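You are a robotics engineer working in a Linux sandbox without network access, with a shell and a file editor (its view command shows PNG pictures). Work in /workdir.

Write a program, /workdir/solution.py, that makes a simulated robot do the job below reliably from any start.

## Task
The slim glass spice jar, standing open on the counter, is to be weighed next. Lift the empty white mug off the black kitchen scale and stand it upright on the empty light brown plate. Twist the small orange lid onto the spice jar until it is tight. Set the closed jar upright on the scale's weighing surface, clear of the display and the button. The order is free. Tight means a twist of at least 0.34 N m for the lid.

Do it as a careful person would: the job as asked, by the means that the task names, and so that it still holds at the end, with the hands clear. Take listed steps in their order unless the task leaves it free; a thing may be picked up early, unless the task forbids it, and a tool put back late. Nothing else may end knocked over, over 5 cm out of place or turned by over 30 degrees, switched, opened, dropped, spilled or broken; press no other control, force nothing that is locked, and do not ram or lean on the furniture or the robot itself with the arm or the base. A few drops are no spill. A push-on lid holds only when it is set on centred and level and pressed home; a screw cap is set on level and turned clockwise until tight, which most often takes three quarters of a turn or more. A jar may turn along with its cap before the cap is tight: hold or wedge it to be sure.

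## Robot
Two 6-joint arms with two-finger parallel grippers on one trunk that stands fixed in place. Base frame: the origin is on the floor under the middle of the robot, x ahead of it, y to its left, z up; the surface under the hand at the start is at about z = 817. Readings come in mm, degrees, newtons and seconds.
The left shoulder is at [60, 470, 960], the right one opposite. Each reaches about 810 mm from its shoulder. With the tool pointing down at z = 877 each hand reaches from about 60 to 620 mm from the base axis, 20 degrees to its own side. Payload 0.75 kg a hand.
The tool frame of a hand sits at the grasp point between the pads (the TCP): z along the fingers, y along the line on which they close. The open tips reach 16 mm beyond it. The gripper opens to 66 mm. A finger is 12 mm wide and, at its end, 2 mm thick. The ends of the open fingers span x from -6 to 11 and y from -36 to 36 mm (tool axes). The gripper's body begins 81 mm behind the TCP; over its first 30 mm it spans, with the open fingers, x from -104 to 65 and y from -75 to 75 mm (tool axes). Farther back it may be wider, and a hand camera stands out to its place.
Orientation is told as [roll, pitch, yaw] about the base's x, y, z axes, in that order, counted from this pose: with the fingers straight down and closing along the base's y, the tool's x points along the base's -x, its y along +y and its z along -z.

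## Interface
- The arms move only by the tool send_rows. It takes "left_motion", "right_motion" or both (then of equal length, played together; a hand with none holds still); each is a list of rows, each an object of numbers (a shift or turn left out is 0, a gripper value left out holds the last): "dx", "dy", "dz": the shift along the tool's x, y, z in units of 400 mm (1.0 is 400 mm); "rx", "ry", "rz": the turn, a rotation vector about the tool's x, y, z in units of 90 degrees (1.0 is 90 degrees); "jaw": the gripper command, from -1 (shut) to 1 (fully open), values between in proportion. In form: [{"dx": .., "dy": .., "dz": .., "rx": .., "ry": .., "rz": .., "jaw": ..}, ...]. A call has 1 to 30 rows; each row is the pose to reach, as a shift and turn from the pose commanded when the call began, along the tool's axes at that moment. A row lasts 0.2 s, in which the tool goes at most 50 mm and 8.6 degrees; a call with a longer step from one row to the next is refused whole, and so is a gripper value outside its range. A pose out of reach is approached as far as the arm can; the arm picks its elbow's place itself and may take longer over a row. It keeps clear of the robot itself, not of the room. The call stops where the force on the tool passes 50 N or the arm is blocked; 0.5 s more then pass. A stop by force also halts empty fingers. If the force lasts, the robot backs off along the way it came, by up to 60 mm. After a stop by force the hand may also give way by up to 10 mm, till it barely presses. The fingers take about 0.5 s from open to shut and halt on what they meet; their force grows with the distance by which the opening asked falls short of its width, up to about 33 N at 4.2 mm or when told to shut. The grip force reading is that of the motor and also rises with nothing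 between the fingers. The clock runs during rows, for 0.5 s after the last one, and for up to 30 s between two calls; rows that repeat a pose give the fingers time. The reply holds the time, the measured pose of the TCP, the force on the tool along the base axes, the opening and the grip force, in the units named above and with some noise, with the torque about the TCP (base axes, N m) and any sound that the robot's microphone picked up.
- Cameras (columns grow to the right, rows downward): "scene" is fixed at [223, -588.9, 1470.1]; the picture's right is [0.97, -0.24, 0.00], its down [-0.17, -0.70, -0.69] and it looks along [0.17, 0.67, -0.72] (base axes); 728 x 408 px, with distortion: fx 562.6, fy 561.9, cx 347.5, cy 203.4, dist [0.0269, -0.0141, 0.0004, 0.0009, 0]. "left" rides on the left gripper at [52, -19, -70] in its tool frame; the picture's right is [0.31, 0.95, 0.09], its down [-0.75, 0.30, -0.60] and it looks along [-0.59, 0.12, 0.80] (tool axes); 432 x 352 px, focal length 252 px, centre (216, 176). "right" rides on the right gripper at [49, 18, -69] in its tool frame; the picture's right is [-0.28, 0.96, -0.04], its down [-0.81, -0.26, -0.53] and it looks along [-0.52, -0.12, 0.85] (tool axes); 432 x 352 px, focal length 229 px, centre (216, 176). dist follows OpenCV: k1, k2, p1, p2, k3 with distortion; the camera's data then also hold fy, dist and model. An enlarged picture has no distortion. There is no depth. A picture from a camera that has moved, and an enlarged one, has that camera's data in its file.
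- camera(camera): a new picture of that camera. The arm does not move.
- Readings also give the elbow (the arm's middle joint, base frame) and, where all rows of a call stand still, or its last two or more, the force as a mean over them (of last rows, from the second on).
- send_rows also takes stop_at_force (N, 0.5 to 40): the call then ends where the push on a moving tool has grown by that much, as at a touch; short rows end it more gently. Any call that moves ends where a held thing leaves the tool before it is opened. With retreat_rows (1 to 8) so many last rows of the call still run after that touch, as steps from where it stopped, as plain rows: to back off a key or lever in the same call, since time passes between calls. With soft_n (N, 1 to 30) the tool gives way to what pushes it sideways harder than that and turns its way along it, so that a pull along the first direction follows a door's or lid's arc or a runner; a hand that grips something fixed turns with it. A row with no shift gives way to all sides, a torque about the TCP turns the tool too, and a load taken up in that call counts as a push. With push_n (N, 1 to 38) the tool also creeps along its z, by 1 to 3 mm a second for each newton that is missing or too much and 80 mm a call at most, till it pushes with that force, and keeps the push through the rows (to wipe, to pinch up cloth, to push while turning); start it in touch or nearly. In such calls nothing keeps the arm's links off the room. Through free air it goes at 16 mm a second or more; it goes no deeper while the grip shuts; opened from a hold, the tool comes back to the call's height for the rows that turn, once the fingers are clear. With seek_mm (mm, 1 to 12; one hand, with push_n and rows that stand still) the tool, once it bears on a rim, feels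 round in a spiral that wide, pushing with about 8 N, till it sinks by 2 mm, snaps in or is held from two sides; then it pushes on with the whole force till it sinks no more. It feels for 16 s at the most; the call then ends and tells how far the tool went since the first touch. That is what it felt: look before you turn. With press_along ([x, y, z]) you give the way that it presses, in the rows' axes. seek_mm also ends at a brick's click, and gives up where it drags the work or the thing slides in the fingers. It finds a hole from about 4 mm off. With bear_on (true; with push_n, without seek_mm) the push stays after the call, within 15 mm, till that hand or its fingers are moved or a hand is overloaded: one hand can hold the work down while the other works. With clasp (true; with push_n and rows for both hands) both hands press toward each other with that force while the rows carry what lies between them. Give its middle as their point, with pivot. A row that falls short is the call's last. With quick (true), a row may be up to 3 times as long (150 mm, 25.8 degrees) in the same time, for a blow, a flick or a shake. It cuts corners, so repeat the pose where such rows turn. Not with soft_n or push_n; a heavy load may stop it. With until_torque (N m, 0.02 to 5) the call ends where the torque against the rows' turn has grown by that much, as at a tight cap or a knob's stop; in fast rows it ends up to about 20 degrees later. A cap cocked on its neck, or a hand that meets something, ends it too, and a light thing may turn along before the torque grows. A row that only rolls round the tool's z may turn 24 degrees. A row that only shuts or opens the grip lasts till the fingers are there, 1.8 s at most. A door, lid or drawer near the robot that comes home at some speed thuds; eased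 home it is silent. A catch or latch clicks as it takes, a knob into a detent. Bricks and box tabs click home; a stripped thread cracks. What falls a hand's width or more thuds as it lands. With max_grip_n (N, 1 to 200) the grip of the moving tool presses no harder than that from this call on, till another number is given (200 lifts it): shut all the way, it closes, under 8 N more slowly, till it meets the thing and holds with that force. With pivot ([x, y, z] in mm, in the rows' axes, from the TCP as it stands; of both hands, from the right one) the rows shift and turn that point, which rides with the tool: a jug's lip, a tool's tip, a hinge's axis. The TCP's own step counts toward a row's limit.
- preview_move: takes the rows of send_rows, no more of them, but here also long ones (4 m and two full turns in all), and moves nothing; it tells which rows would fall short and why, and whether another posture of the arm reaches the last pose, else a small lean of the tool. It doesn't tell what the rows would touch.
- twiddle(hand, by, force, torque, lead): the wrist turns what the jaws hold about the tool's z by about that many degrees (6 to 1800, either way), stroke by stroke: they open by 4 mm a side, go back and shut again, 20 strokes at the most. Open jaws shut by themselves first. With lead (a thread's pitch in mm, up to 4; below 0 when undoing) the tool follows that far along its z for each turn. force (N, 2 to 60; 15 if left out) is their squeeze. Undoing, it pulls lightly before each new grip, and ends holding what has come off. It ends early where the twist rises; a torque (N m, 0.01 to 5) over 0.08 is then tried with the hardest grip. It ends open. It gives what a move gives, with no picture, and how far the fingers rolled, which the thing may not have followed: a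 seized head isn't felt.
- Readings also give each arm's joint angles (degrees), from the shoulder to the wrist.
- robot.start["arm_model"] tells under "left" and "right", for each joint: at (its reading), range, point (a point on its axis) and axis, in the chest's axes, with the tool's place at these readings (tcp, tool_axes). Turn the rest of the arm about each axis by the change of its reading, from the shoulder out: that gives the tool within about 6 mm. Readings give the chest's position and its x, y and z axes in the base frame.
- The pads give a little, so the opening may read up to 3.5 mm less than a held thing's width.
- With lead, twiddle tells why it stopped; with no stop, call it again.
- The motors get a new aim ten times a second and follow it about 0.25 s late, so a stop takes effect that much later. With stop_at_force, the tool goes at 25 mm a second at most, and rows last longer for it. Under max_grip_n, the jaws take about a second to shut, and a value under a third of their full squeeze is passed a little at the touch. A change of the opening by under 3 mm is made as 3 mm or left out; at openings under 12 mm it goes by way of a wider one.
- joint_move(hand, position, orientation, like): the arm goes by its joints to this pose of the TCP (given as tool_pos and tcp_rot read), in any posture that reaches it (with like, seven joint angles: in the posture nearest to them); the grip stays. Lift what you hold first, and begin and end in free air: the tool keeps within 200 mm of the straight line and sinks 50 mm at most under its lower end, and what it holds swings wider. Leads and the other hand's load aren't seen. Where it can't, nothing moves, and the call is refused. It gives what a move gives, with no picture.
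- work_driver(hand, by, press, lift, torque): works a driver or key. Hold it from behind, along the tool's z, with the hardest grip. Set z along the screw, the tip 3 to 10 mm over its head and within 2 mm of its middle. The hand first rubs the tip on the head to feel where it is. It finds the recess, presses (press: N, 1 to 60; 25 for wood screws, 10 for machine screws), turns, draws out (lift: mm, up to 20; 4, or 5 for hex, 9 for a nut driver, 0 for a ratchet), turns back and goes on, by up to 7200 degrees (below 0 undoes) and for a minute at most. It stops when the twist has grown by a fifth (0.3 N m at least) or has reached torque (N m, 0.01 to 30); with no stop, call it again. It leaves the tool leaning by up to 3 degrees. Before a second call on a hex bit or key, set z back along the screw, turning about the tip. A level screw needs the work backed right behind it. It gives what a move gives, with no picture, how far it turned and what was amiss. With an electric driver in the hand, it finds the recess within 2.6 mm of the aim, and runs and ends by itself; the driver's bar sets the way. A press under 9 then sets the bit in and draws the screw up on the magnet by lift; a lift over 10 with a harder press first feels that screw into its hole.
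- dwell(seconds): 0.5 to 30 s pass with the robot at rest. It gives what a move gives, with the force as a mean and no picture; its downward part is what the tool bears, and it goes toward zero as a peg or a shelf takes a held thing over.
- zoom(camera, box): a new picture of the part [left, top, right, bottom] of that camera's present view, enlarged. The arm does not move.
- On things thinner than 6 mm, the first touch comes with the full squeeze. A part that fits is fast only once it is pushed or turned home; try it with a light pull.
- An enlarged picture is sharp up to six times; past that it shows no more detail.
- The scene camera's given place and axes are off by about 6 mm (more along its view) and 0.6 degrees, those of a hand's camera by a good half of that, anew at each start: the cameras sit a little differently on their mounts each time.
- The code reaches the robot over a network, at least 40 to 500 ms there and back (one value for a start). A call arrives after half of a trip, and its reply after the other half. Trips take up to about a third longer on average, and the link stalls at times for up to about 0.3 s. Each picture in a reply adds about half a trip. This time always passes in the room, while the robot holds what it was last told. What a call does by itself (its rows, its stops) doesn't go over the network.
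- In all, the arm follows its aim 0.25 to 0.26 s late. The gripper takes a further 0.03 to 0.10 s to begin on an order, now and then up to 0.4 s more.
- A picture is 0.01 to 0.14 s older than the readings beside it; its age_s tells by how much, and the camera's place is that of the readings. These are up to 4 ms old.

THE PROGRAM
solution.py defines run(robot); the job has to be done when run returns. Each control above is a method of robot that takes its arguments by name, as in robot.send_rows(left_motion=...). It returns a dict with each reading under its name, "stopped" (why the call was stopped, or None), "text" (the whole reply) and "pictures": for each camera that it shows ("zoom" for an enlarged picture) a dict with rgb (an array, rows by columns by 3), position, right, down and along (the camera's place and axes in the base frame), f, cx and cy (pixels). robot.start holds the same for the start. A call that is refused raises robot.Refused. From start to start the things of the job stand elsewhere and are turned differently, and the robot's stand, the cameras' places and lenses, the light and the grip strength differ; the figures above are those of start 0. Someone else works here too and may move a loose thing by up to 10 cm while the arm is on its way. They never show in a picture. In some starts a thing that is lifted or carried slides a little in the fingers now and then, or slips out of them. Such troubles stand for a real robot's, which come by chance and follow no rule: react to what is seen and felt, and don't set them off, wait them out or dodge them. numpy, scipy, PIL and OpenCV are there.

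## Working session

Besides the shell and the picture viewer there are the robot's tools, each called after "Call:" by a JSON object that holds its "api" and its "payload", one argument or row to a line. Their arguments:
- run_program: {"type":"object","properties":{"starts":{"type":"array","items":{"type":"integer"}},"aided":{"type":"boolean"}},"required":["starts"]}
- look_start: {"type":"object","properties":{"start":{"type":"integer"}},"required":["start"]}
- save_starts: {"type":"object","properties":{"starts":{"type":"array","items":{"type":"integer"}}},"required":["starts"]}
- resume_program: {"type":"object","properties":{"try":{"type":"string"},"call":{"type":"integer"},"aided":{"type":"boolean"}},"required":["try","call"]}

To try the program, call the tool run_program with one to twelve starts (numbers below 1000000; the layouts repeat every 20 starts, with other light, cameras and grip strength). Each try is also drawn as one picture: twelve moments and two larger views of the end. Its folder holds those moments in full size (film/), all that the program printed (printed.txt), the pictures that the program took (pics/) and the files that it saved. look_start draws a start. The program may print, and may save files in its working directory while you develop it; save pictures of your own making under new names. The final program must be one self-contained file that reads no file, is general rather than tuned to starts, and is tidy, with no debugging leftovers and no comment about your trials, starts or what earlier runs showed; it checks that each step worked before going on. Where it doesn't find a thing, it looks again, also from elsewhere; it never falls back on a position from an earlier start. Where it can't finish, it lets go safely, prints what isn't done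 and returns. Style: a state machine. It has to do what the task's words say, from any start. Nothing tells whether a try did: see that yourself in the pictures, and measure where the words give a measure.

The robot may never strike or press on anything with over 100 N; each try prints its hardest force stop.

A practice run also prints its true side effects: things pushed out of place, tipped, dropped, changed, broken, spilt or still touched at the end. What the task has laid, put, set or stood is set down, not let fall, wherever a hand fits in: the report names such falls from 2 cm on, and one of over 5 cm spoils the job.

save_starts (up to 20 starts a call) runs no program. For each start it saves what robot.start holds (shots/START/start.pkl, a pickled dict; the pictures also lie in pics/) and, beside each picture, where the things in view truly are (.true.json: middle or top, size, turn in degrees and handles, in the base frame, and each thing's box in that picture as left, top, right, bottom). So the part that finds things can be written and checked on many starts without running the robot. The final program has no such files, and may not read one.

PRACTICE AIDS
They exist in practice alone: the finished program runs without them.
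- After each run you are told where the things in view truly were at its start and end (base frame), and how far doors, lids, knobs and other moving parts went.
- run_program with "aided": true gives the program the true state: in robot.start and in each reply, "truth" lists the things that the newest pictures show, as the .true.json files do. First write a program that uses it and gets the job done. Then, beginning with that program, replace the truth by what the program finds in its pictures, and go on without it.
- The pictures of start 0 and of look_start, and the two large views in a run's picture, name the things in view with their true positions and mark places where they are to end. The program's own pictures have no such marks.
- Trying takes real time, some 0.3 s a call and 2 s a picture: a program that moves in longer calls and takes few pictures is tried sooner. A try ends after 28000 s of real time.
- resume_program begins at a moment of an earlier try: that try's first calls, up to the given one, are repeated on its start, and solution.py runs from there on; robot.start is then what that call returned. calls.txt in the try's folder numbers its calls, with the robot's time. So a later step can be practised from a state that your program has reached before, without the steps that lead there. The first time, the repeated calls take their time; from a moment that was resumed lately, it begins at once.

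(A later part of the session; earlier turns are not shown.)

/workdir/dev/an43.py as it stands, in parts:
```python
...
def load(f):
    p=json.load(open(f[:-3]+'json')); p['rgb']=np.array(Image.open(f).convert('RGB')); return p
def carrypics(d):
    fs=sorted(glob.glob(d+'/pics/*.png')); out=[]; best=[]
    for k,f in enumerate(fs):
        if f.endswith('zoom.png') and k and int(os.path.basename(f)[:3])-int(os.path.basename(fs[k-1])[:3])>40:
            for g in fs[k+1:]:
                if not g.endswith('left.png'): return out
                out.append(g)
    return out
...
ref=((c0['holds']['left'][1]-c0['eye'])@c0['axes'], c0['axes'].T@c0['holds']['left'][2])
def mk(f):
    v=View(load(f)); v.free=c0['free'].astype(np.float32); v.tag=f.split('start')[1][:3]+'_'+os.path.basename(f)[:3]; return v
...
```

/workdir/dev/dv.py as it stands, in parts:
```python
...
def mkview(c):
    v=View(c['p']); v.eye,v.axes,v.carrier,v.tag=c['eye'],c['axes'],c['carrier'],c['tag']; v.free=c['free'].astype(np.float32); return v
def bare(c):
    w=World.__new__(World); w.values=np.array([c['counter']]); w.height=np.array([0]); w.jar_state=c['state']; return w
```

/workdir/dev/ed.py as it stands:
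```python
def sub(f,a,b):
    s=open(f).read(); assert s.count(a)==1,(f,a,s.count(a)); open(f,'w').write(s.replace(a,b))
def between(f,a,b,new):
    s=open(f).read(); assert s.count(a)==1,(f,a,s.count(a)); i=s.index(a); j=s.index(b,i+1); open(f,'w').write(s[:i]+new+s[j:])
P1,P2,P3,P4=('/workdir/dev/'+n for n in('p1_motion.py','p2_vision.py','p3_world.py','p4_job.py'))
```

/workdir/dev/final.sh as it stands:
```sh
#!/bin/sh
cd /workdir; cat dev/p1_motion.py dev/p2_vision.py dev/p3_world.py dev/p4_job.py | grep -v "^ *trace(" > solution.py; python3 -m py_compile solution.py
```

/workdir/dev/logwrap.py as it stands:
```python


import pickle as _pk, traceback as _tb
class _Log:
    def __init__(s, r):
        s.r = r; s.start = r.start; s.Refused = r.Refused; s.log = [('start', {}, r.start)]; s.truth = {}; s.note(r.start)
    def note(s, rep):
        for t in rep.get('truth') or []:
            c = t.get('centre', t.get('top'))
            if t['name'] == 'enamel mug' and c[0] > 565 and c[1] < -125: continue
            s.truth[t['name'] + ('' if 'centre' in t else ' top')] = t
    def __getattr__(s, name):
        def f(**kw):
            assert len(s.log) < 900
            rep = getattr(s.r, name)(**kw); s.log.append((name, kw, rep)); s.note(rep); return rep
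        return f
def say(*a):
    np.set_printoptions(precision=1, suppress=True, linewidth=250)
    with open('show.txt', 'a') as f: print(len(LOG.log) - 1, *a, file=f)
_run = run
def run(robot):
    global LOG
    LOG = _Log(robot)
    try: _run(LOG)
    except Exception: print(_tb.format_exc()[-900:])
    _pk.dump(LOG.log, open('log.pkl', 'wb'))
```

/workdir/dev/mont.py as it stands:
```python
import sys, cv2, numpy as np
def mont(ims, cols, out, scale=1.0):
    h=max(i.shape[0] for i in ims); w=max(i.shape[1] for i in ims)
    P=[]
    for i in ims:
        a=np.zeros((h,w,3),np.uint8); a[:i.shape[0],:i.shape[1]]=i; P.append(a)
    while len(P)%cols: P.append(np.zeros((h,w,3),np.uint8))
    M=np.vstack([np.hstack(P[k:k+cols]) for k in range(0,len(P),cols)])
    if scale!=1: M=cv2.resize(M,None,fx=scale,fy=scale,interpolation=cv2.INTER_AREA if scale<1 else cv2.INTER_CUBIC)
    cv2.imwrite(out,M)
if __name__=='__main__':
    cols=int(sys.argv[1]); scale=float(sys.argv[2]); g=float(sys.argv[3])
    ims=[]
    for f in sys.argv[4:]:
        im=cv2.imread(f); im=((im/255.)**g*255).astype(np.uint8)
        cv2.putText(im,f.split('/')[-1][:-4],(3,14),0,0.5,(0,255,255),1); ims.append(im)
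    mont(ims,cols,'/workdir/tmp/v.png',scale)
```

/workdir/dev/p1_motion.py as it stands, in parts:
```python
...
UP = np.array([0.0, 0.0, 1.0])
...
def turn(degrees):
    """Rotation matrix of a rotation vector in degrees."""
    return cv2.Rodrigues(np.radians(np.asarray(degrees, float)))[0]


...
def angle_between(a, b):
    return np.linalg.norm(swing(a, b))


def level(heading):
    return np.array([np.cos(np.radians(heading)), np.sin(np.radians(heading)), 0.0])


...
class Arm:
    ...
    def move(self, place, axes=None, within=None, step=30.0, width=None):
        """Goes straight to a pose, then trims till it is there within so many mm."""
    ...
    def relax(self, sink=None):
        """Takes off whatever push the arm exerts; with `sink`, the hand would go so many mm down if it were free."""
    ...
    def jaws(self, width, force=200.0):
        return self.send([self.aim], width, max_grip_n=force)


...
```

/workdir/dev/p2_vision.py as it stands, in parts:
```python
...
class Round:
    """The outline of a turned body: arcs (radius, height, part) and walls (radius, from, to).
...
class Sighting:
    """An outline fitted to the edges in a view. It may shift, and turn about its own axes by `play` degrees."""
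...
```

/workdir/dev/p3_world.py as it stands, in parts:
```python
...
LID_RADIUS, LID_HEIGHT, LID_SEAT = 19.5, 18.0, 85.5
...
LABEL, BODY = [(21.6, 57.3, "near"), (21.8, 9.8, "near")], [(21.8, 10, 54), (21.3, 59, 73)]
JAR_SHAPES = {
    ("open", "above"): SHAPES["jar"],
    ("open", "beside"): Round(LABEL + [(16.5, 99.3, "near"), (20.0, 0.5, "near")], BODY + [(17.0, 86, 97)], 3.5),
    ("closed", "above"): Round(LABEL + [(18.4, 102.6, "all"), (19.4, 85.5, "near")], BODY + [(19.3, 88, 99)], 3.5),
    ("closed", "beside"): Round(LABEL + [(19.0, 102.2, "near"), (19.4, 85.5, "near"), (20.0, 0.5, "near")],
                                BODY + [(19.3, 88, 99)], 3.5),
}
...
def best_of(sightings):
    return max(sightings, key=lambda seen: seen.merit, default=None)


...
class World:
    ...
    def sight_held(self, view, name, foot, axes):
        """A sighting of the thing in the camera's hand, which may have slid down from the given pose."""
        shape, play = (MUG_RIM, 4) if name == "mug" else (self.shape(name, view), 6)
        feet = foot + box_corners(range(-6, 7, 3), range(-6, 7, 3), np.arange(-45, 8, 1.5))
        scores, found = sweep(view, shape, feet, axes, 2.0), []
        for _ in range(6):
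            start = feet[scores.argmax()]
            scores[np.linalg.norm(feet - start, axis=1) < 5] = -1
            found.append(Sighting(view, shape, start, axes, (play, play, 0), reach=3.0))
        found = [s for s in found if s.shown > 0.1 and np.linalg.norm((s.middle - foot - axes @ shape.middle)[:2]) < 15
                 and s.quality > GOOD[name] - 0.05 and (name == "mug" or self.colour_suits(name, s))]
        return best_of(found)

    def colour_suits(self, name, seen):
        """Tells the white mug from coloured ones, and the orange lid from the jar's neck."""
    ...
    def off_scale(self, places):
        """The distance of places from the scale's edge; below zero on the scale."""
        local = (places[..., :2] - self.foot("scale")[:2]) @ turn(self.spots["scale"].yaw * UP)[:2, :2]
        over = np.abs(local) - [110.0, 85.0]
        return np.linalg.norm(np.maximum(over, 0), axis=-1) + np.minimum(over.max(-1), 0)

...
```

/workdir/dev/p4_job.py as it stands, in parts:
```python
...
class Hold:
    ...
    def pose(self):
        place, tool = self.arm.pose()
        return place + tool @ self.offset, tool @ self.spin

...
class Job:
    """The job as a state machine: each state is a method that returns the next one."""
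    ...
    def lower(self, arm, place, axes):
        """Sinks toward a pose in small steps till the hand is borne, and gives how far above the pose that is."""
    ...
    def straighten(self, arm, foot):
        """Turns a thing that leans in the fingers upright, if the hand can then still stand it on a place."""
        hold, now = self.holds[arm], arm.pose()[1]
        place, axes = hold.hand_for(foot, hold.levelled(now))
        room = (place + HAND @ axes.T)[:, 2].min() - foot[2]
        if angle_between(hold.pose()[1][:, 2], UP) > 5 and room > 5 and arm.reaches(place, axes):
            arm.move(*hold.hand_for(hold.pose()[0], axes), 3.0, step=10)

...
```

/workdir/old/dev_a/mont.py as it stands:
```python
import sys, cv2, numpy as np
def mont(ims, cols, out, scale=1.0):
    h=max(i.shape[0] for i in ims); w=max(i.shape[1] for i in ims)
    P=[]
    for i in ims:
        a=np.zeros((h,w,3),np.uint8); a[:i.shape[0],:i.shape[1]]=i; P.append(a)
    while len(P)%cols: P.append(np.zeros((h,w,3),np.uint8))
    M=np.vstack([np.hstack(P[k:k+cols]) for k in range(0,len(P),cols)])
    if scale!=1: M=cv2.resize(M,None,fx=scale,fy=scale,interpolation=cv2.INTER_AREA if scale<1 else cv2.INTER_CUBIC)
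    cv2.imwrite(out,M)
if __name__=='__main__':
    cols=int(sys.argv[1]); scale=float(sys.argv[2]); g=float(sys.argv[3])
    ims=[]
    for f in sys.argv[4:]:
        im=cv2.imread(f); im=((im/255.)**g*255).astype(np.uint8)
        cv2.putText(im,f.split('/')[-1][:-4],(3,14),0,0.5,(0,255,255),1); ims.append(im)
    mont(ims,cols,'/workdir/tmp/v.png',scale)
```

```bash
cd /workdir; for s in 110 73 76; do echo "--- $s"; sed -n '/ tight turned/,$p' runs/027_start$s/show.txt | cut -c1-170; done; echo --- 47; sed -n '/== take_mug/,/== place_mug/p' runs/027_start47/show.txt | cut -c1-150
```

```text
--- 110
214 tight turned 294 w 41.2 37.6 Rz 105.3 51 50 52 46 59 60 55 49 46 35 40 57 69 83 lid-jar [-1.  0. 86.] tilt 1 1 rel 71 jyaw -139 jz 0
222   look scene mug71 scale70 plate87
224   watch jar q67 sh84 w 40.9 low 31 tilt 1 true 30 2 [-2.  4.]
226   watch jar q64 sh83 w 40.9 low 30 tilt 1 true 30 2 [-2.  4.]
228   watch jar q61 sh82 w 40.9 low 30 tilt 1 true 30 2 [-2.  4.]
230   watch jar q65 sh83 w 40.9 low 30 tilt 1 true 30 2 [-2.  5.]
232   watch jar q63 sh84 w 40.9 low 32 tilt 1 true 32 2 [-2.  5.]
234   watch jar q63 sh85 w 40.9 low 33 tilt 1 true 33 2 [-2.  5.]
236   watch jar q64 sh84 w 40.9 low 33 tilt 1 true 33 2 [-2.  6.]
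238   watch jar q60 sh82 w 40.9 low 32 tilt 1 true 27 3 [-3.  5.]
239   look scene mug72 scale59 plate75
244   lower 4.950461692327963 12.0/5 8.9/6 5.0/6 4.9/7 5.0/6
251   look left scale67 jar66
251 end turned 294 w 65.9 65.9 Rz 220.4 lid-jar [ 0.  0. 86.] tilt 0 0 rel 71 jyaw -140 jz 18
251 == place_jar t333 m[-5.1  4.7 -0.9] j[-3.   3.8 -0.4]
254   look scene
255   look scene NO-jar
256   look scene NO-jar
260   look right scale67 NO-jar
262   look right scale66 jar66
264   look scene NO-mug
265   look scene plate52 NO-mug
269   look right scale67 NO-mug
271   look right scale68 jar63 NO-mug
273   look right NO-mug
276   look left scale67 jar62 NO-mug
278   look left mug76 jar57 plate82
--- 73
166 tight turned 287 w 41.0 38.0 Rz 107.3 1 8 13 11 6 2 23 36 36 30 13 45 62 69 lid-jar [ 0.  0. 85.] tilt 1 1 rel 333 jyaw -170 jz 0
173   look scene mug65 scale63 jar60 plate73
175   watch jar q59 sh82 w 40.9 low 32 tilt 1 true 31 1 [7. 3.]
177   watch jar q64 sh83 w 40.9 low 25 tilt 1 true 25 1 [6. 3.]
179   watch jar q63 sh83 w 40.9 low 31 tilt 1 true 31 1 [6. 3.]
181   watch jar q65 sh83 w 40.9 low 33 tilt 1 true 32 1 [6. 3.]
183   watch jar q65 sh82 w 40.9 low 33 tilt 1 true 32 1 [5. 4.]
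185   watch jar q69 sh82 w 40.9 low 33 tilt 1 true 32 1 [5. 4.]
187   watch jar q68 sh82 w 40.9 low 32 tilt 1 true 32 1 [5. 4.]
189   watch jar q69 sh83 w 40.9 low 32 tilt 1 true 32 1 [4. 4.]
190   look scene mug65 scale48 plate72
196   lower 0.5857738556694585 12.1/5 8.0/4 2.1/3 0.7/8 0.8/7 0.6/6
203   look left mug61 scale69 jar74 plate76
203 end turned 287 w 65.9 65.9 Rz 221.1 lid-jar [ 0.  0. 85.] tilt 0 0 rel 332 jyaw -171 jz 18
203 == place_jar t319 m[ 1.1  5.3 -1.9] j[ 3.8  4.2 -1.4]
206   look scene mug62 scale73 jar61 plate86
--- 76
156 tight turned 276 w 42.0 37.8 Rz 107.9 5 12 17 14 19 18 22 17 25 23 20 22 56 81 lid-jar [ 0.  0. 86.] tilt 1 1 rel 282 jyaw 86 jz 0
163   look scene mug75 scale76 jar75 plate86
165   watch jar q48 sh82 w 42.0 low 30 tilt 1 true 29 1 [-1.  2.]
167   watch jar q42 sh80 w 42.0 low 30 tilt 1 true 28 1 [-0.  1.]
169   watch jar q41 sh89 w 42.0 low 30 tilt 1 true 29 1 [-1.  2.]
171   watch jar q45 sh81 w 42.0 low 31 tilt 1 true 29 1 [-1.  2.]
173   watch jar q41 sh89 w 42.0 low 30 tilt 1 true 29 1 [-1.  2.]
175   watch jar q42 sh90 w 42.0 low 32 tilt 1 true 31 1 [-0.  2.]
177   watch jar q43 sh89 w 42.0 low 32 tilt 1 true 31 1 [-0.  2.]
179   watch jar q44 sh89 w 42.0 low 32 tilt 1 true 31 1 [-1.  2.]
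180   look scene mug75 scale65 plate87
186   lower 0.8261788034583333 10.1/5 6.0/5 1.5/4 0.6/7 0.8/10 0.8/8
193   look left mug62 scale57 jar57 plate68
193 end turned 276 w 64.2 65.7 Rz 221.2 lid-jar [ 0.  0. 86.] tilt 0 0 rel 281 jyaw 86 jz 18
193 == place_jar t287 m[-1.3  3.7 -3.9] j[-0.2  2.5 -3.4]
196   look scene mug73 scale79 jar68 plate84
--- 47
28 == take_mug t48 m[-3.7  3.6 -2.6] j[-3.7  1.5 -2.6] l[-3.3  1.8 -2.6]
31   watch mug q90 sh41 w 3.1 low 37 tilt 0 true 36 1 [-4.  4.]
33   watch mug q90 sh41 w 3.1 low 34 tilt 0 true 34 1 [-3.  4.]
35   watch mug q89 sh40 w 3.1 low 34 tilt 0 true 33 1 [-4.  3.]
37   watch mug q88 sh41 w 3.1 low 35 tilt 0 true 35 1 [-3.  4.]
39   watch mug q89 sh40 w 3.1 low 36 tilt 0 true 35 1 [-4.  4.]
41   watch mug q88 sh41 w 3.1 low 37 tilt 0 true 36 1 [-4.  3.]
43   watch mug q87 sh40 w 3.1 low 36 tilt 0 true 35 1 [-3.  3.]
45   watch mug q90 sh40 w 3.1 low 37 tilt 0 true 36 1 [-4.  4.]
47   watch mug q90 sh40 w 3.1 low 37 tilt 0 true 36 1 [-4.  3.]
49   watch mug q90 sh40 w 3.1 low 36 tilt 1 true 36 0 [-3.  3.]
50   look scene scale71 plate79
57   lower 0.9708079238527034 18.2/6 12.0/4 8.2/6 3.2/5 0.8/3 0.9/14 1.0/8
64   look left mug77 plate68
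64 == place_mug t86 m[-3.   3.5 -2.8] j[-3.7  1.4 -2.3] l[-3.2  1.7 -2.3]
```

```bash
cd /workdir/dev; export OMP_NUM_THREADS=1; python3 replay.py ../runs/027_start*; cat > an45.py <<'E'
from an43 import *
from multiprocessing import Pool
cv2.setNumThreads(1)
CAP=[(19.0, 102.2, "near"), (19.4, 85.5, "near"), (20.0, 0.5, "near")]
V={'now':JAR_SHAPES['closed','beside'],
   'bare':Round(CAP,BODY+[(19.3,88,99)],3.5),
   'lid2':Round(CAP+CAP[:2],BODY+[(19.3,88,99)]*2,3.5),
   'lid2L':Round(LABEL+CAP+CAP[:2],BODY+[(19.3,88,99)]*2,3.5)}
items=[]
for f in sorted(glob.glob('/workdir/tmp/views/02*.pkl')):
    cs=[c for c in pickle.load(open(f,'rb')) if c['cam']=='left' and c['holds'].get('left',[0])[0]=='jar' and c['state']=='closed' and 'jar' in c['away']]
    if not cs: continue
    rel=((cs[0]['holds']['left'][1]-cs[0]['eye'])@cs[0]['axes'],cs[0]['axes'].T@cs[0]['holds']['left'][2])
    dz=(cs[0]['holds']['left'][1]-cs[0]['true']['jar'][0])
    for c in cs[1::2] if not('024_start7' in f and f[-5] in '36') else cs:
        foot=c['eye']+c['axes']@rel[0]
        items.append((c['tag'],mkview(c),foot,c['axes']@rel[1],(c['true']['jar'][0]+dz-foot)[2],c['counter']))
for k,f in enumerate(carrypics('../runs/026_start110')):
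    v=mk(f); items.append((v.tag,v,v.eye+v.axes@ref[0]+[3,-5,7],v.axes@ref[1],0 if k<2 else -35 if k<6 else -41,818))
def one(it):
    tag,v,foot,axes,true,counter=it; o=[]
    for n,sh in V.items():
        JAR_SHAPES['closed','beside']=sh
        s=bare(dict(counter=counter,state='closed')).sight_held(v,'jar',foot,axes)
        o.append((s.quality,(s.foot-foot)[2]-true,angle_between(s.axes[:,2],axes[:,2])) if s else (0,99,0))
    return o
R=np.array(Pool(2).map(one,items))
print(len(R),list(V))
for p in (0,5,25,50): print('q',p,np.percentile(R[:,:,0],p,axis=0)*100)
for p in (50,90,98,100): print('dz',p,np.percentile(abs(R[:,:,1]),p,axis=0),'tilt',np.percentile(abs(R[:,:,2]),p,axis=0))
for it,r in zip(items,R):
    if it[4]<-8 or abs(r[:,1]).max()>4: print(it[0],'%.0f'%it[4],*['| q%.0f %5.1f %2.0f'%(100*a,b,c) for a,b,c in r])
E
python3 an45.py
```

```text
105 ['now', 'bare', 'lid2', 'lid2L']
q 0 [36.2 41.  45.2 43.9]
q 5 [45.9 58.1 56.6 49.1]
q 25 [56.9 64.5 64.4 58.3]
q 50 [60.6 67.9 67.9 60.7]
dz 50 [0.8 1.4 1.3 0.9] tilt [1.1 1.6 1.9 1.2]
dz 90 [32.8 32.8 32.8 32.8] tilt [2.  3.  3.2 2.6]
dz 98 [35.3 35.6 35.6 35.3] tilt [3.7 3.8 5.1 5.5]
dz 100 [35.6 35.7 35.8 35.6] tilt [ 7.8  4.6  6.1 11.5]
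24_73_176l 0 | q67 -35.6  2 | q73 -35.7  2 | q75 -35.8  2 | q70 -35.6  2
24_73_178l -0 | q67 -35.2  1 | q74 -35.3  1 | q76 -35.3  1 | q70 -35.2  1
24_73_180l -0 | q70 -35.3  1 | q82 -35.4  1 | q81 -35.4  1 | q72 -35.3  1
24_73_182l -1 | q67 -35.0  1 | q79 -35.2  1 | q78 -35.2  1 | q72 -35.0  1
24_73_184l -0 | q71 -35.4  1 | q80 -35.6  2 | q81 -35.6  1 | q73 -35.4  1
24_73_186l -1 | q67 -34.5  1 | q81 -34.7  1 | q81 -34.7  1 | q70 -34.5  1
24_73_188l -1 | q72 -35.2  1 | q84 -35.7  2 | q82 -35.7  2 | q73 -35.2  1
24_73_190l -2 | q71 -34.1  1 | q82 -34.3  1 | q80 -34.4  1 | q71 -34.1  1
24_73_192l -1 | q69 -35.1  1 | q82 -35.6  2 | q82 -35.6  2 | q69 -35.1  1
24_76_182l 0 | q58 -32.5  1 | q71 -32.4  1 | q72 -32.5  1 | q63 -32.5  1
24_76_184l 0 | q61 -32.7  1 | q73 -32.6  2 | q75 -32.7  2 | q66 -32.7  2
24_76_186l -0 | q60 -32.5  2 | q73 -32.5  2 | q76 -32.5  2 | q66 -32.5  2
24_76_188l -0 | q62 -32.4  2 | q75 -32.4  2 | q76 -32.4  2 | q67 -32.4  2
24_76_190l -0 | q62 -32.3  2 | q76 -32.4  2 | q78 -32.4  2 | q67 -32.3  2
24_76_192l 0 | q63 -33.0  2 | q76 -33.0  2 | q78 -33.0  2 | q68 -33.0  2
24_76_194l 0 | q64 -32.9  2 | q77 -32.9  2 | q79 -32.9  2 | q69 -32.8  2
24_76_197l 0 | q60 -32.6  2 | q72 -32.7  2 | q74 -32.7  2 | q64 -32.7  2
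110_264 -35 | q61  -0.4  3 | q69   0.3  4 | q61  -0.4  4 | q62   0.6  4
110_266 -35 | q57   1.1  2 | q61  -0.5  3 | q68   0.2  4 | q56  -0.6  3
110_269 -35 | q65   0.2  4 | q67  -0.7  3 | q67   0.1  4 | q65   0.2  4
110_272 -35 | q70  -0.2  4 | q58  -3.3  3 | q49   0.0  4 | q48   0.1  3
110_274 -41 | q36  14.7  0 | q41  -1.9  2 | q49  -1.6  6 | q45  -1.9  6
110_277 -41 | q39  15.4  2 | q47  -2.2  5 | q46  -2.0  5 | q44  -2.0  6
110_281 -41 | q48  -2.6  8 | q48  -2.3  4 | q45  -2.1  5 | q61  -1.7 11
110_283 -41 | q38  -4.1  3 | q51  -2.7  4 | q47  -2.4  4 | q58  -1.9 11
```

```bash
cd /workdir/dev; export OMP_NUM_THREADS=1; cp p3_world.py /workdir/tmp/p3_before_028.py; cat > e8.py <<'E'
from ed import *
sub(P3,'''    ("closed", "beside"): Round(LABEL + [(19.0, 102.2, "near"), (19.4, 85.5, "near"), (20.0, 0.5, "near")],
                                BODY + [(19.3, 88, 99)], 3.5),''','''    ("closed", "beside"): Round([(19.0, 102.2, "near"), (19.4, 85.5, "near"), (20.0, 0.5, "near")],
                                BODY + [(19.3, 88, 99)], 3.5),''')
sub(P3,'''        return best_of(found)

    def colour_suits''','''        seen = best_of(found)
        for _ in range(2 if seen and name == "jar" else 0):
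            leans = [turn(5 * level(way)) @ seen.axes for way in range(0, 360, 90)]
            top = seen.foot + LID_SEAT * seen.axes[:, 2]
            seen = best_of([seen] + [Sighting(view, shape, top - LID_SEAT * lean[:, 2], lean, (play, play, 0), reach=3.0)
                                     for lean in leans])
        return seen

    def colour_suits''')
E
python3 e8.py
python3 - <<'E'
s=open('/workdir/dev/an45.py').read()
i=s.index("V={"); j=s.index("items=[]")
s=s[:i]+"V={'label':Round(LABEL+CAP,BODY+[(19.3,88,99)],3.5),'bare':JAR_SHAPES['closed','beside']}\n"+s[j:]
s=s.replace("    for c in cs[1::2]","    if '024_start73' in f: dz[2]-=35\n    if '024_start76' in f: dz[2]-=32.5\n    for c in cs[1::2]")
s=s.replace("if it[4]<-8 or abs(r[:,1]).max()>4:","if it[0][:3]=='110' or abs(r[:,1]).max()>4 or r[:,2].max()>4:")
open('/workdir/dev/an45.py','w').write(s)
E
time python3 an45.py
```

```text
105 ['label', 'bare']
q 0 [36.2 58.1]
q 5 [48.3 61.4]
q 25 [57.7 65.6]
q 50 [62.4 68.5]
dz 50 [0.6 0.8] tilt [1.2 1.8]
dz 90 [1.7 2.6] tilt [2.3 3.6]
dz 98 [3.7 3.2] tilt [ 4.5 12.3]
dz 100 [15.4  3.9] tilt [11.8 12.5]
27_76_171l -0 | q47   0.3  3 | q62   0.6  4
27_76_175l 0 | q46  -3.8  0 | q61   0.4  4
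110_259 0 | q63   0.4  2 | q65   0.7  3
110_261 0 | q64   0.4  2 | q64   0.5  2
110_264 -35 | q64   0.7  5 | q69   0.3  4
110_266 -35 | q66   0.7  4 | q70   0.4  4
110_269 -35 | q66   0.2  4 | q72   0.1  4
110_272 -35 | q71  -0.2  4 | q74  -0.3  4
110_274 -41 | q36  14.7  0 | q64  -1.4 12
110_277 -41 | q39  15.4  2 | q67  -1.5 12
110_281 -41 | q64  -1.6 12 | q65  -1.5 12
110_283 -41 | q64  -1.5 12 | q70  -1.4 13
real	0m13.942s
user	0m22.302s
sys	0m2.207s
```

```bash
cd /workdir/dev; python3 - <<'E'
import sys; sys.path.insert(0,'/workdir/dev')
from ed import *
sub(P4,'UP) > 5 and room > 5','UP) > 7 and room > 5')
E
cat > x_slide.py <<'E'

_watch0 = Job.watch; _did = []
def _watch(self, arm, steady=0.0):
    _watch0(self, arm, steady)
    hold = self.holds[arm]
    gap = self.world.off_scale(hold.pose()[0]) - 21.5
    if hold.name == 'jar' and arm is self.left and not _did and gap < 26:
        _did.append(1); p, m = arm.pose()
        back = np.array([0, min(gap - 6, 0), 0]); say('TEST regrip', gap)
        arm.move(p + back, m, 2.0, step=10); p = p + back
        self.lower(arm, p - 31*UP, m); arm.relax(); arm.jaws(60)
        arm.move(p + 8*UP, m @ turn([0, 11 * (1 if int(self.world.counter) % 2 else -1), 0]), 1.5, step=10); arm.jaws(0)
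        arm.move(p + 8*UP, m, 2.0, step=10)
        hold.offset = hold.offset - 8*UP @ m
Job.watch = _watch
E
cd ..; cat dev/p1_motion.py dev/p2_vision.py dev/p3_world.py dev/p4_job.py dev/tracer.py dev/x_slide.py dev/logwrap.py > solution.py; python3 -m py_compile solution.py
```

```text
(no output)
```

Call:
{"api": "run_program", "payload": {
  "starts": [110,73,76],
  "aided": true
}}

```text
start 110: the program ran to its end; ended at 428 s after 323 calls; force stops 0; side effects: none; picture: runs/028_start110/film.png
truly, at the start (base frame, mm): enamel mug middle [451.0, 85.0, 878.0], turned 87.0 degrees; plate top [408.0, 315.0, 829.0], turned -149.0 degrees; spice jar middle [341.0, -67.0, 870.0], turned -127.0 degrees; kitchen scale tare button middle [343.0, 20.0, 839.0], slid to -0.0 (shut 0.0, open 2.0); kitchen scale middle [432.0, 70.0, 829.0], turned -93.0 degrees; plate middle [408.0, 315.0, 832.0], turned -149.0 degrees; teaspoon middle [600.0, 39.0, 827.0], turned 117.0 degrees; lid middle [521.0, -152.0, 829.0], turned 55.0 degrees; toaster cancel button middle [715.0, 40.0, 858.0], slid to -0.0 (shut 0.0, open 2.0); enamel mug middle [639.0, -156.0, 860.0], turned 154.0 degrees
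truly, at the end (base frame, mm): enamel mug middle [409.0, 325.0, 869.0], turned 85.0 degrees; plate top [408.0, 315.0, 829.0], turned -149.0 degrees; spice jar middle [453.0, 67.0, 888.0], turned -140.0 degrees; kitchen scale pan top [450.0, 75.0, 838.0], turned -96.0 degrees; plate middle [408.0, 315.0, 832.0], turned -149.0 degrees; dish brush middle [395.0, -605.0, 840.0], turned 98.0 degrees; lid middle [453.0, 67.0, 933.0], turned 148.0 degrees; kitchen scale middle [433.0, 77.0, 829.0], turned -96.0 degrees; measuring jug middle [595.0, 556.0, 893.0], turned -134.0 degrees; enamel mug middle [653.0, -281.0, 860.0], turned -136.0 degrees
truly, parts that move: kitchen scale tare button slides from 0 (shut) to 2 (open) mm: -0 at the start, -0 to -0 on the way, -0 at the end; toaster cancel button slides from 0 (shut) to 2 (open) mm: -0 at the start, -0 to -0 on the way, -0 at the end; toaster browning dial turns from 0 (shut) to 250 (open) degrees: 100 at the start, 100 to 100 on the way, 100 at the end; utensil drawer slides from 0 (shut) to 380 (open) mm: 0 at the start, 0 to 0 on the way, 0 at the end; kettle switch turns from 0 (shut) to 14 (open) degrees: 0 at the start, 0 to 0 on the way, 0 at the end; timer dial turns from 0 (shut) to 355 (open) degrees: 0 at the start, 0 to 0 on the way, 0 at the end; toaster lever slides from 0 (shut) to 76 (open) mm: -0 at the start, -0 to -0 on the way, -0 at the end; lunch box lid turns from 0 (shut) to 105 (open) degrees: -0 at the start, -0 to -0 on the way, -0 at the end
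The job is done.

start 73: the program ran to its end; ended at 427 s after 272 calls; force stops 0; side effects: none; picture: runs/028_start73/film.png
truly, at the start (base frame, mm): enamel mug middle [466.0, 47.0, 888.0], turned 75.0 degrees; plate top [500.0, 259.0, 839.0], turned 79.0 degrees; spice jar middle [364.0, -116.0, 880.0], turned -159.0 degrees; lid middle [452.0, -133.0, 839.0], turned 92.0 degrees; kitchen scale tare button middle [347.0, 7.0, 849.0], slid to -0.0 (shut 0.0, open 2.0); kitchen scale middle [445.0, 37.0, 839.0], turned -105.0 degrees; plate middle [500.0, 259.0, 842.0], turned 79.0 degrees; enamel mug middle [629.0, -224.0, 870.0], turned 149.0 degrees; teaspoon middle [613.0, -76.0, 837.0], turned 108.0 degrees; enamel mug middle [631.0, -349.0, 870.0], turned -141.0 degrees
truly, at the end (base frame, mm): enamel mug middle [505.0, 271.0, 879.0], turned 77.0 degrees; plate top [500.0, 259.0, 839.0], turned 79.0 degrees; spice jar middle [463.0, 31.0, 898.0], turned -174.0 degrees; kitchen scale pan top [462.0, 32.0, 848.0], turned -105.0 degrees; plate middle [500.0, 259.0, 842.0], turned 79.0 degrees; dish brush middle [353.0, -654.0, 850.0], turned 102.0 degrees; lid middle [463.0, 31.0, 942.0], turned 163.0 degrees; kitchen scale tare button middle [347.0, 7.0, 849.0], slid to -0.0 (shut 0.0, open 2.0); kitchen scale middle [445.0, 37.0, 839.0], turned -105.0 degrees; enamel mug middle [631.0, -349.0, 870.0], turned -141.0 degrees; enamel mug middle [629.0, -224.0, 870.0], turned 149.0 degrees
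truly, parts that move: kitchen scale tare button slides from 0 (shut) to 2 (open) mm: -0 at the start, -0 to -0 on the way, -0 at the end; toaster browning dial turns from 0 (shut) to 250 (open) degrees: 100 at the start, 100 to 100 on the way, 100 at the end; toaster cancel button slides from 0 (shut) to 2 (open) mm: -0 at the start, -0 to -0 on the way, -0 at the end; utensil drawer slides from 0 (shut) to 380 (open) mm: 0 at the start, 0 to 0 on the way, 0 at the end; toaster lever slides from 0 (shut) to 76 (open) mm: -0 at the start, -0 to -0 on the way, -0 at the end; kettle switch turns from 0 (shut) to 14 (open) degrees: 0 at the start, 0 to 0 on the way, 0 at the end; timer dial turns from 0 (shut) to 355 (open) degrees: 0 at the start, 0 to 0 on the way, 0 at the end; right hob knob turns from 0 (shut) to 175 (open) degrees: 0 at the start, 0 to 0 on the way, 0 at the end
place_jar: the jar has left the fingers
The job is done.

start 76: the program ran to its end; ended at 603 s after 397 calls; force stops 0; side effects: none; picture: runs/028_start76/film.png
truly, at the start (base frame, mm): enamel mug middle [448.0, -2.0, 878.0], turned 85.0 degrees; plate top [422.0, 193.0, 829.0], turned -76.0 degrees; spice jar middle [347.0, -152.0, 870.0], turned 86.0 degrees; kitchen scale pan top [447.0, -17.0, 838.0], turned -95.0 degrees; kitchen scale tare button middle [338.0, -63.0, 839.0], slid to -0.0 (shut 0.0, open 2.0); kitchen scale middle [429.0, -16.0, 829.0], turned -95.0 degrees; plate middle [422.0, 193.0, 832.0], turned -76.0 degrees; lid middle [499.0, -267.0, 829.0], turned 64.0 degrees; enamel mug middle [607.0, -289.0, 860.0], turned 146.0 degrees; teaspoon middle [622.0, -124.0, 827.0], turned 93.0 degrees
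truly, at the end (base frame, mm): enamel mug middle [426.0, 205.0, 869.0], turned 80.0 degrees; plate top [422.0, 193.0, 829.0], turned -76.0 degrees; spice jar middle [469.0, 8.0, 888.0], turned 90.0 degrees; kitchen scale pan top [446.0, -13.0, 838.0], turned -98.0 degrees; plate middle [422.0, 193.0, 832.0], turned -76.0 degrees; kitchen scale tare button middle [336.0, -53.0, 839.0], slid to -0.0 (shut 0.0, open 2.0); lid middle [469.0, 8.0, 933.0], turned 166.0 degrees; enamel mug middle [603.0, -414.0, 860.0], turned -144.0 degrees; enamel mug middle [607.0, -289.0, 860.0], turned 146.0 degrees; dish brush middle [310.0, -737.0, 840.0], turned 89.0 degrees; kitchen scale middle [429.0, -11.0, 829.0], turned -98.0 degrees
truly, parts that move: kitchen scale tare button slides from 0 (shut) to 2 (open) mm: -0 at the start, -0 to -0 on the way, -0 at the end; toaster browning dial turns from 0 (shut) to 250 (open) degrees: 100 at the start, 100 to 100 on the way, 100 at the end; toaster cancel button slides from 0 (shut) to 2 (open) mm: -0 at the start, -0 to -0 on the way, -0 at the end; toaster lever slides from 0 (shut) to 76 (open) mm: -0 at the start, -0 to -0 on the way, -0 at the end; kettle switch turns from 0 (shut) to 14 (open) degrees: 0 at the start, 0 to 0 on the way, 0 at the end; utensil drawer slides from 0 (shut) to 380 (open) mm: 0 at the start, 0 to 0 on the way, 0 at the end; timer dial turns from 0 (shut) to 355 (open) degrees: 0 at the start, 0 to 0 on the way, 0 at the end
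shift_jar: the right hand's camera does not show the jar
shift_jar: the right hand's camera does not show the jar
shift_jar: the right hand's camera does not show the jar
shift_jar: the right hand's camera does not show the jar
shift_jar: the right hand's camera does not show the jar
shift_jar: the right hand's camera does not show the jar
shift_jar: the right hand's camera does not show the jar
shift_jar: the right hand's camera does not show the jar
Not done: set the jar on the scale
```

```bash
cd /workdir; sh dev/final.sh; for s in 110 73 76; do echo "--- $s"; sed -n '/TEST/,/== place_jar/p' runs/028_start$s/show.txt | cut -c1-150; done
```

```text
--- 110
229 TEST regrip 14.643827095721392
239   lower 0.447790742400457 23.0/6 14.6/5 11.8/6 7.9/4 4.5/6 2.6/5 0.5/6 0.6/8 0.4/9
244   grip left 37.8 33.1
259   watch jar q73 sh57 w 37.6 low -1 tilt 10 true -1 7 [-10.   7.]
263   watch jar q73 sh57 w 37.6 low 28 tilt 10 true 27 7 [-10.   8.]
267   watch jar q77 sh57 w 37.6 low 33 tilt 10 true 32 7 [-10.   8.]
270   watch jar q79 sh57 w 37.6 low 30 tilt 10 true 30 7 [-10.   8.]
273   watch jar q77 sh54 w 37.6 low 32 tilt 9 true 31 7 [-10.   8.]
277   watch jar q76 sh57 w 37.6 low 33 tilt 9 true 33 6 [-10.   8.]
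280   watch jar q81 sh57 w 37.6 low 32 tilt 10 true 32 7 [-10.   9.]
281   look scene mug72 scale61 plate74
288   lower 0.16670055541533202 8.5/5 0.7/8 0.4/12 0.2/9
295   look left scale70 jar64
295 end turned 293 w 65.5 65.9 Rz 217.7 lid-jar [ 0.  0. 86.] tilt 0 0 rel 72 jyaw -140 jz 18
295 == place_jar t383 m[-5.1  4.   0.2] j[-2.9  3.7  0.7]
--- 73
203 TEST regrip 23.756740515669293
212   lower -2.687355103325899 22.2/4 9.8/4 6.3/4 3.0/4 0.1/5 -2.4/4 -2.6/6 -2.7/6
218   grip left 0.0 25.8
228 == recover t361 m[ 1.1  4.9 -1.4] j[15.7 26.6 -0.9]
231   look scene mug62 scale77 plate86
232   look scene scale68 jar78
234   look left scale65 jar56
236   look left scale59 jar56
238   look left scale55 jar62
242   grip left 42.2 33.0
242 == hold_jar t385 m[ 1.1  4.9 -1.2] j[ 5.   4.4 -0.7]
243   look scene mug62 scale60 jar70 plate74
245   watch jar q70 sh83 w 42.2 low 29 tilt 0 true 29 0 [5. 5.]
247   watch jar q68 sh85 w 42.2 low 31 tilt 0 true 31 0 [4. 4.]
249   watch jar q72 sh85 w 42.2 low 32 tilt 0 true 32 0 [5. 4.]
251   watch jar q71 sh85 w 42.2 low 32 tilt 0 true 32 0 [4. 4.]
253   watch jar q66 sh85 w 42.2 low 32 tilt 0 true 32 0 [4. 4.]
255   watch jar q65 sh84 w 42.2 low 33 tilt 0 true 33 0 [3. 5.]
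256   look scene mug62 scale52 plate73
262   lower 0.3400205187934944 10.6/4 5.3/4 2.3/4 0.5/5 0.4/7 0.3/8
269   look left mug60 scale70 jar72 plate73
269 end turned 351 w 64.1 66.0 Rz 219.1 lid-jar [ 0.  0. 85.] tilt 0 0 rel 23 jyaw -174 jz 18
269 == place_jar t421 m[ 1.3  4.8 -1. ] j[ 3.2  3.3 -0.5]
--- 76
177 TEST regrip 20.959864509766064
185   lower -2.2532461045688024 21.3/4 9.3/5 5.4/5 0.4/4 -2.2/6 -2.1/7 -2.3/8
190   grip left 37.8 33.1
207   watch jar q54 sh49 w 37.8 low 2 tilt 5 true -2 12 [ 2. -6.]
209   watch jar q53 sh51 w 37.8 low 28 tilt 7 true 23 13 [2. 6.]
212   watch jar q54 sh44 w 37.8 low 32 tilt 7 true 27 13 [3. 5.]
215   watch jar q66 sh42 w 37.8 low 28 tilt 15 true 28 13 [-14.  10.]
219   watch jar q72 sh44 w 37.8 low 35 tilt 15 true 34 13 [-14.  10.]
222   watch jar q74 sh42 w 37.8 low 31 tilt 15 true 30 13 [-15.  11.]
226   watch jar q73 sh44 w 37.8 low 36 tilt 14 true 36 12 [-15.   9.]
229   watch jar q71 sh42 w 37.8 low 29 tilt 15 true 29 13 [-15.   9.]
230   look scene mug73 scale61 plate87
236   lower -1.5072335599700182 4.6/5 -1.5/8 -1.7/10 -1.5/10
243   look left mug56 scale66 jar52 plate68
243 end turned 277 w 65.7 65.7 Rz 219.9 lid-jar [ 0.  0. 86.] tilt 0 0 rel 284 jyaw 90 jz 18
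243 == place_jar t354 m[-2.2  4.5 -3.6] j[-0.6  3.3 -3.1]
```

```bash
cd /workdir; export OMP_NUM_THREADS=1; cat dev/an30.py; cd dev; python3 an30.py 028_start76 228 243 left "spice jar" 2>&1 | cut -c1-200 || true; cd ..; sed -n '/== place_jar/,$p' runs/028_start76/show.txt | head -24 | cut -c1-150
```

```text
import pickle,sys,numpy as np
np.set_printoptions(precision=1,suppress=True,linewidth=200)
L=pickle.load(open(sys.argv[1]+'/log.pkl','rb'))
a,b=int(sys.argv[2]),int(sys.argv[3]); side=sys.argv[4] if len(sys.argv)>4 else 'right'
name=sys.argv[5] if len(sys.argv)>5 else 'lid'
for i in [0]+list(range(a,b)):
    n,kw,r=L[i]
    t=[x for x in (r.get('truth') or []) if x['name']==name]
    rows=kw.get(side+'_motion')
    print(i,n,len(rows) if rows else '', ('jaw %.2f'%rows[-1]['jaw']) if rows and 'jaw' in rows[-1] else '', np.array(r.get(side+'_tool_pos',[])),np.array(r.get(side+'_tcp_rot',[])),r.get(side+'_grip_width'),np.array(r.get(side+'_ft_force',[])),[(x.get('centre'),x.get('tilt')) for x in t])
Traceback (most recent call last):
  File "/workdir/dev/an30.py", line 3, in <module>
    L=pickle.load(open(sys.argv[1]+'/log.pkl','rb'))
                  ~~~~^^^^^^^^^^^^^^^^^^^^^^^^^^^^^
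FileNotFoundError: [Errno 2] No such file or directory: '028_start76/log.pkl'
243 == place_jar t354 m[-2.2  4.5 -3.6] j[-0.6  3.3 -3.1]
246   look scene mug74 scale80 jar71 plate84
248   look right mug81 plate79 NO-jar
249   look scene mug73 scale77 jar76 plate78
255 == recover t372 m[-2.1  4.3 -3.5]
258   look scene mug74 scale80 plate84
259   look scene mug74 scale80 jar71 plate84
262   look right mug63 scale73 jar49
264   look right mug77 scale67 jar69
266   look right
266 == calibrate t393 m[-2.3  4.6 -4. ] j[-1.5  3.9 -3.5]
268   look right mug82 plate79 NO-jar
269   look scene mug73 scale79 jar76 plate79
275 == recover t405 m[-2.3  4.7 -3.9]
278   look scene mug73 scale79 plate84
279   look scene mug73 scale80 jar71 plate84
282   look right mug62 scale73 jar45
284   look right mug73 scale66 jar69 plate73
286   look right
286 == calibrate t425 m[-2.4  4.6 -3.9] j[-1.5  3.9 -3.4]
288   look right mug81 plate78 NO-jar
289   look scene mug73 scale75 jar76 plate79
295 == recover t438 m[-2.4  4.6 -3.8]
298   look scene mug73 scale78 plate84
```

```bash
cd /workdir; export OMP_NUM_THREADS=1; python3 dev/an30.py runs/028_start76 228 243 left "spice jar" 2>&1 | cut -c1-170; R=runs/028_start76; python3 dev/mont.py 4 0.9 0.8 $R/v229h.jpg $R/v243l.jpg $R/v248r.jpg $R/v268r.jpg
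```

```text
0 start   [ 285.7   52.4 1085. ] [0.7 0.4 0. ] 66.0 [ 1.4 -1.8  1.3] [([347.0, -152.0, 870.0], 0)]
228 send_rows 2  [471.   -8.8 951.2] [ -9.2 -69.8 -23.5] 37.8 [ -0.4   0.6 -10.4] [([459.0, -20.0, 904.0], 13)]
229 camera   [] [] None [] [([459.0, -20.0, 904.0], 13)]
230 zoom   [] [] None [] [([459.0, -20.0, 904.0], 13)]
231 send_rows 5  [448.5  14.6 934.4] [  2.2 -83.  -33.2] 37.8 [ 3.7 -2.5  5. ] [([444.0, -5.0, 889.0], 2)]
232 send_rows 3  [452.8   9.  953.9] [ -8.9 -85.4 -22. ] 37.8 [ -0.6   0.3 -10. ] [([449.0, -13.0, 909.0], 3)]
233 send_rows 1  [453.7   9.7 939.8] [  5.  -84.4 -34.8] 37.8 [-6.8 12.7  4.8] [([450.0, -11.0, 895.0], 3)]
234 send_rows 1  [451.9   3.7 933.8] [ -2.9 -85.2 -27.7] 37.8 [-6.5 12.3  7.6] [([448.0, -17.0, 889.0], 3)]
235 send_rows 1  [453.    6.4 933.7] [-21.3 -86.   -9.3] 37.8 [  3.6 -14.5   9.8] [([449.0, -16.0, 889.0], 3)]
236 send_rows 1  [460.2  14.8 933.8] [-11.2 -85.9 -17.9] 37.8 [  2.7 -10.8   9.9] [([456.0, -7.0, 889.0], 3)]
237 send_rows 1  [461.3  16.4 934. ] [-15.5 -85.7 -13.1] 37.8 [  2.9 -10.7  -0.8] [([457.0, -6.0, 889.0], 3)]
238 send_rows 1 jaw 0.81 [465.7  21.6 932.4] [ -1.7 -85.6 -26.1] 59.7 [ 3.4 -6.7 -0.6] [([467.0, 9.0, 889.0], 2)]
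239 send_rows 6  [412.   57.5 931. ] [ -3.8 -84.9 -23.4] 59.7 [  7.2 -12.1  -8.6] [([469.0, 8.0, 888.0], 0)]
240 send_rows 1 jaw 1.00 [410.6  57.5 931.8] [ -6.  -84.8 -21.2] 65.7 [  5.8  -9.5 -10.3] [([469.0, 8.0, 888.0], 0)]
241 send_rows 2  [411.3  59.6 965.6] [  0.4 -84.8 -27.1] 65.7 [-1.1  0.8 -9.9] [([469.0, 8.0, 888.0], 0)]
242 send_rows 15  [ 380.6   38.2 1011.6] [ -4.9   1.6 -30.4] 65.7 [-17.2  23.2  -9.2] [([469.0, 8.0, 888.0], 0)]
```

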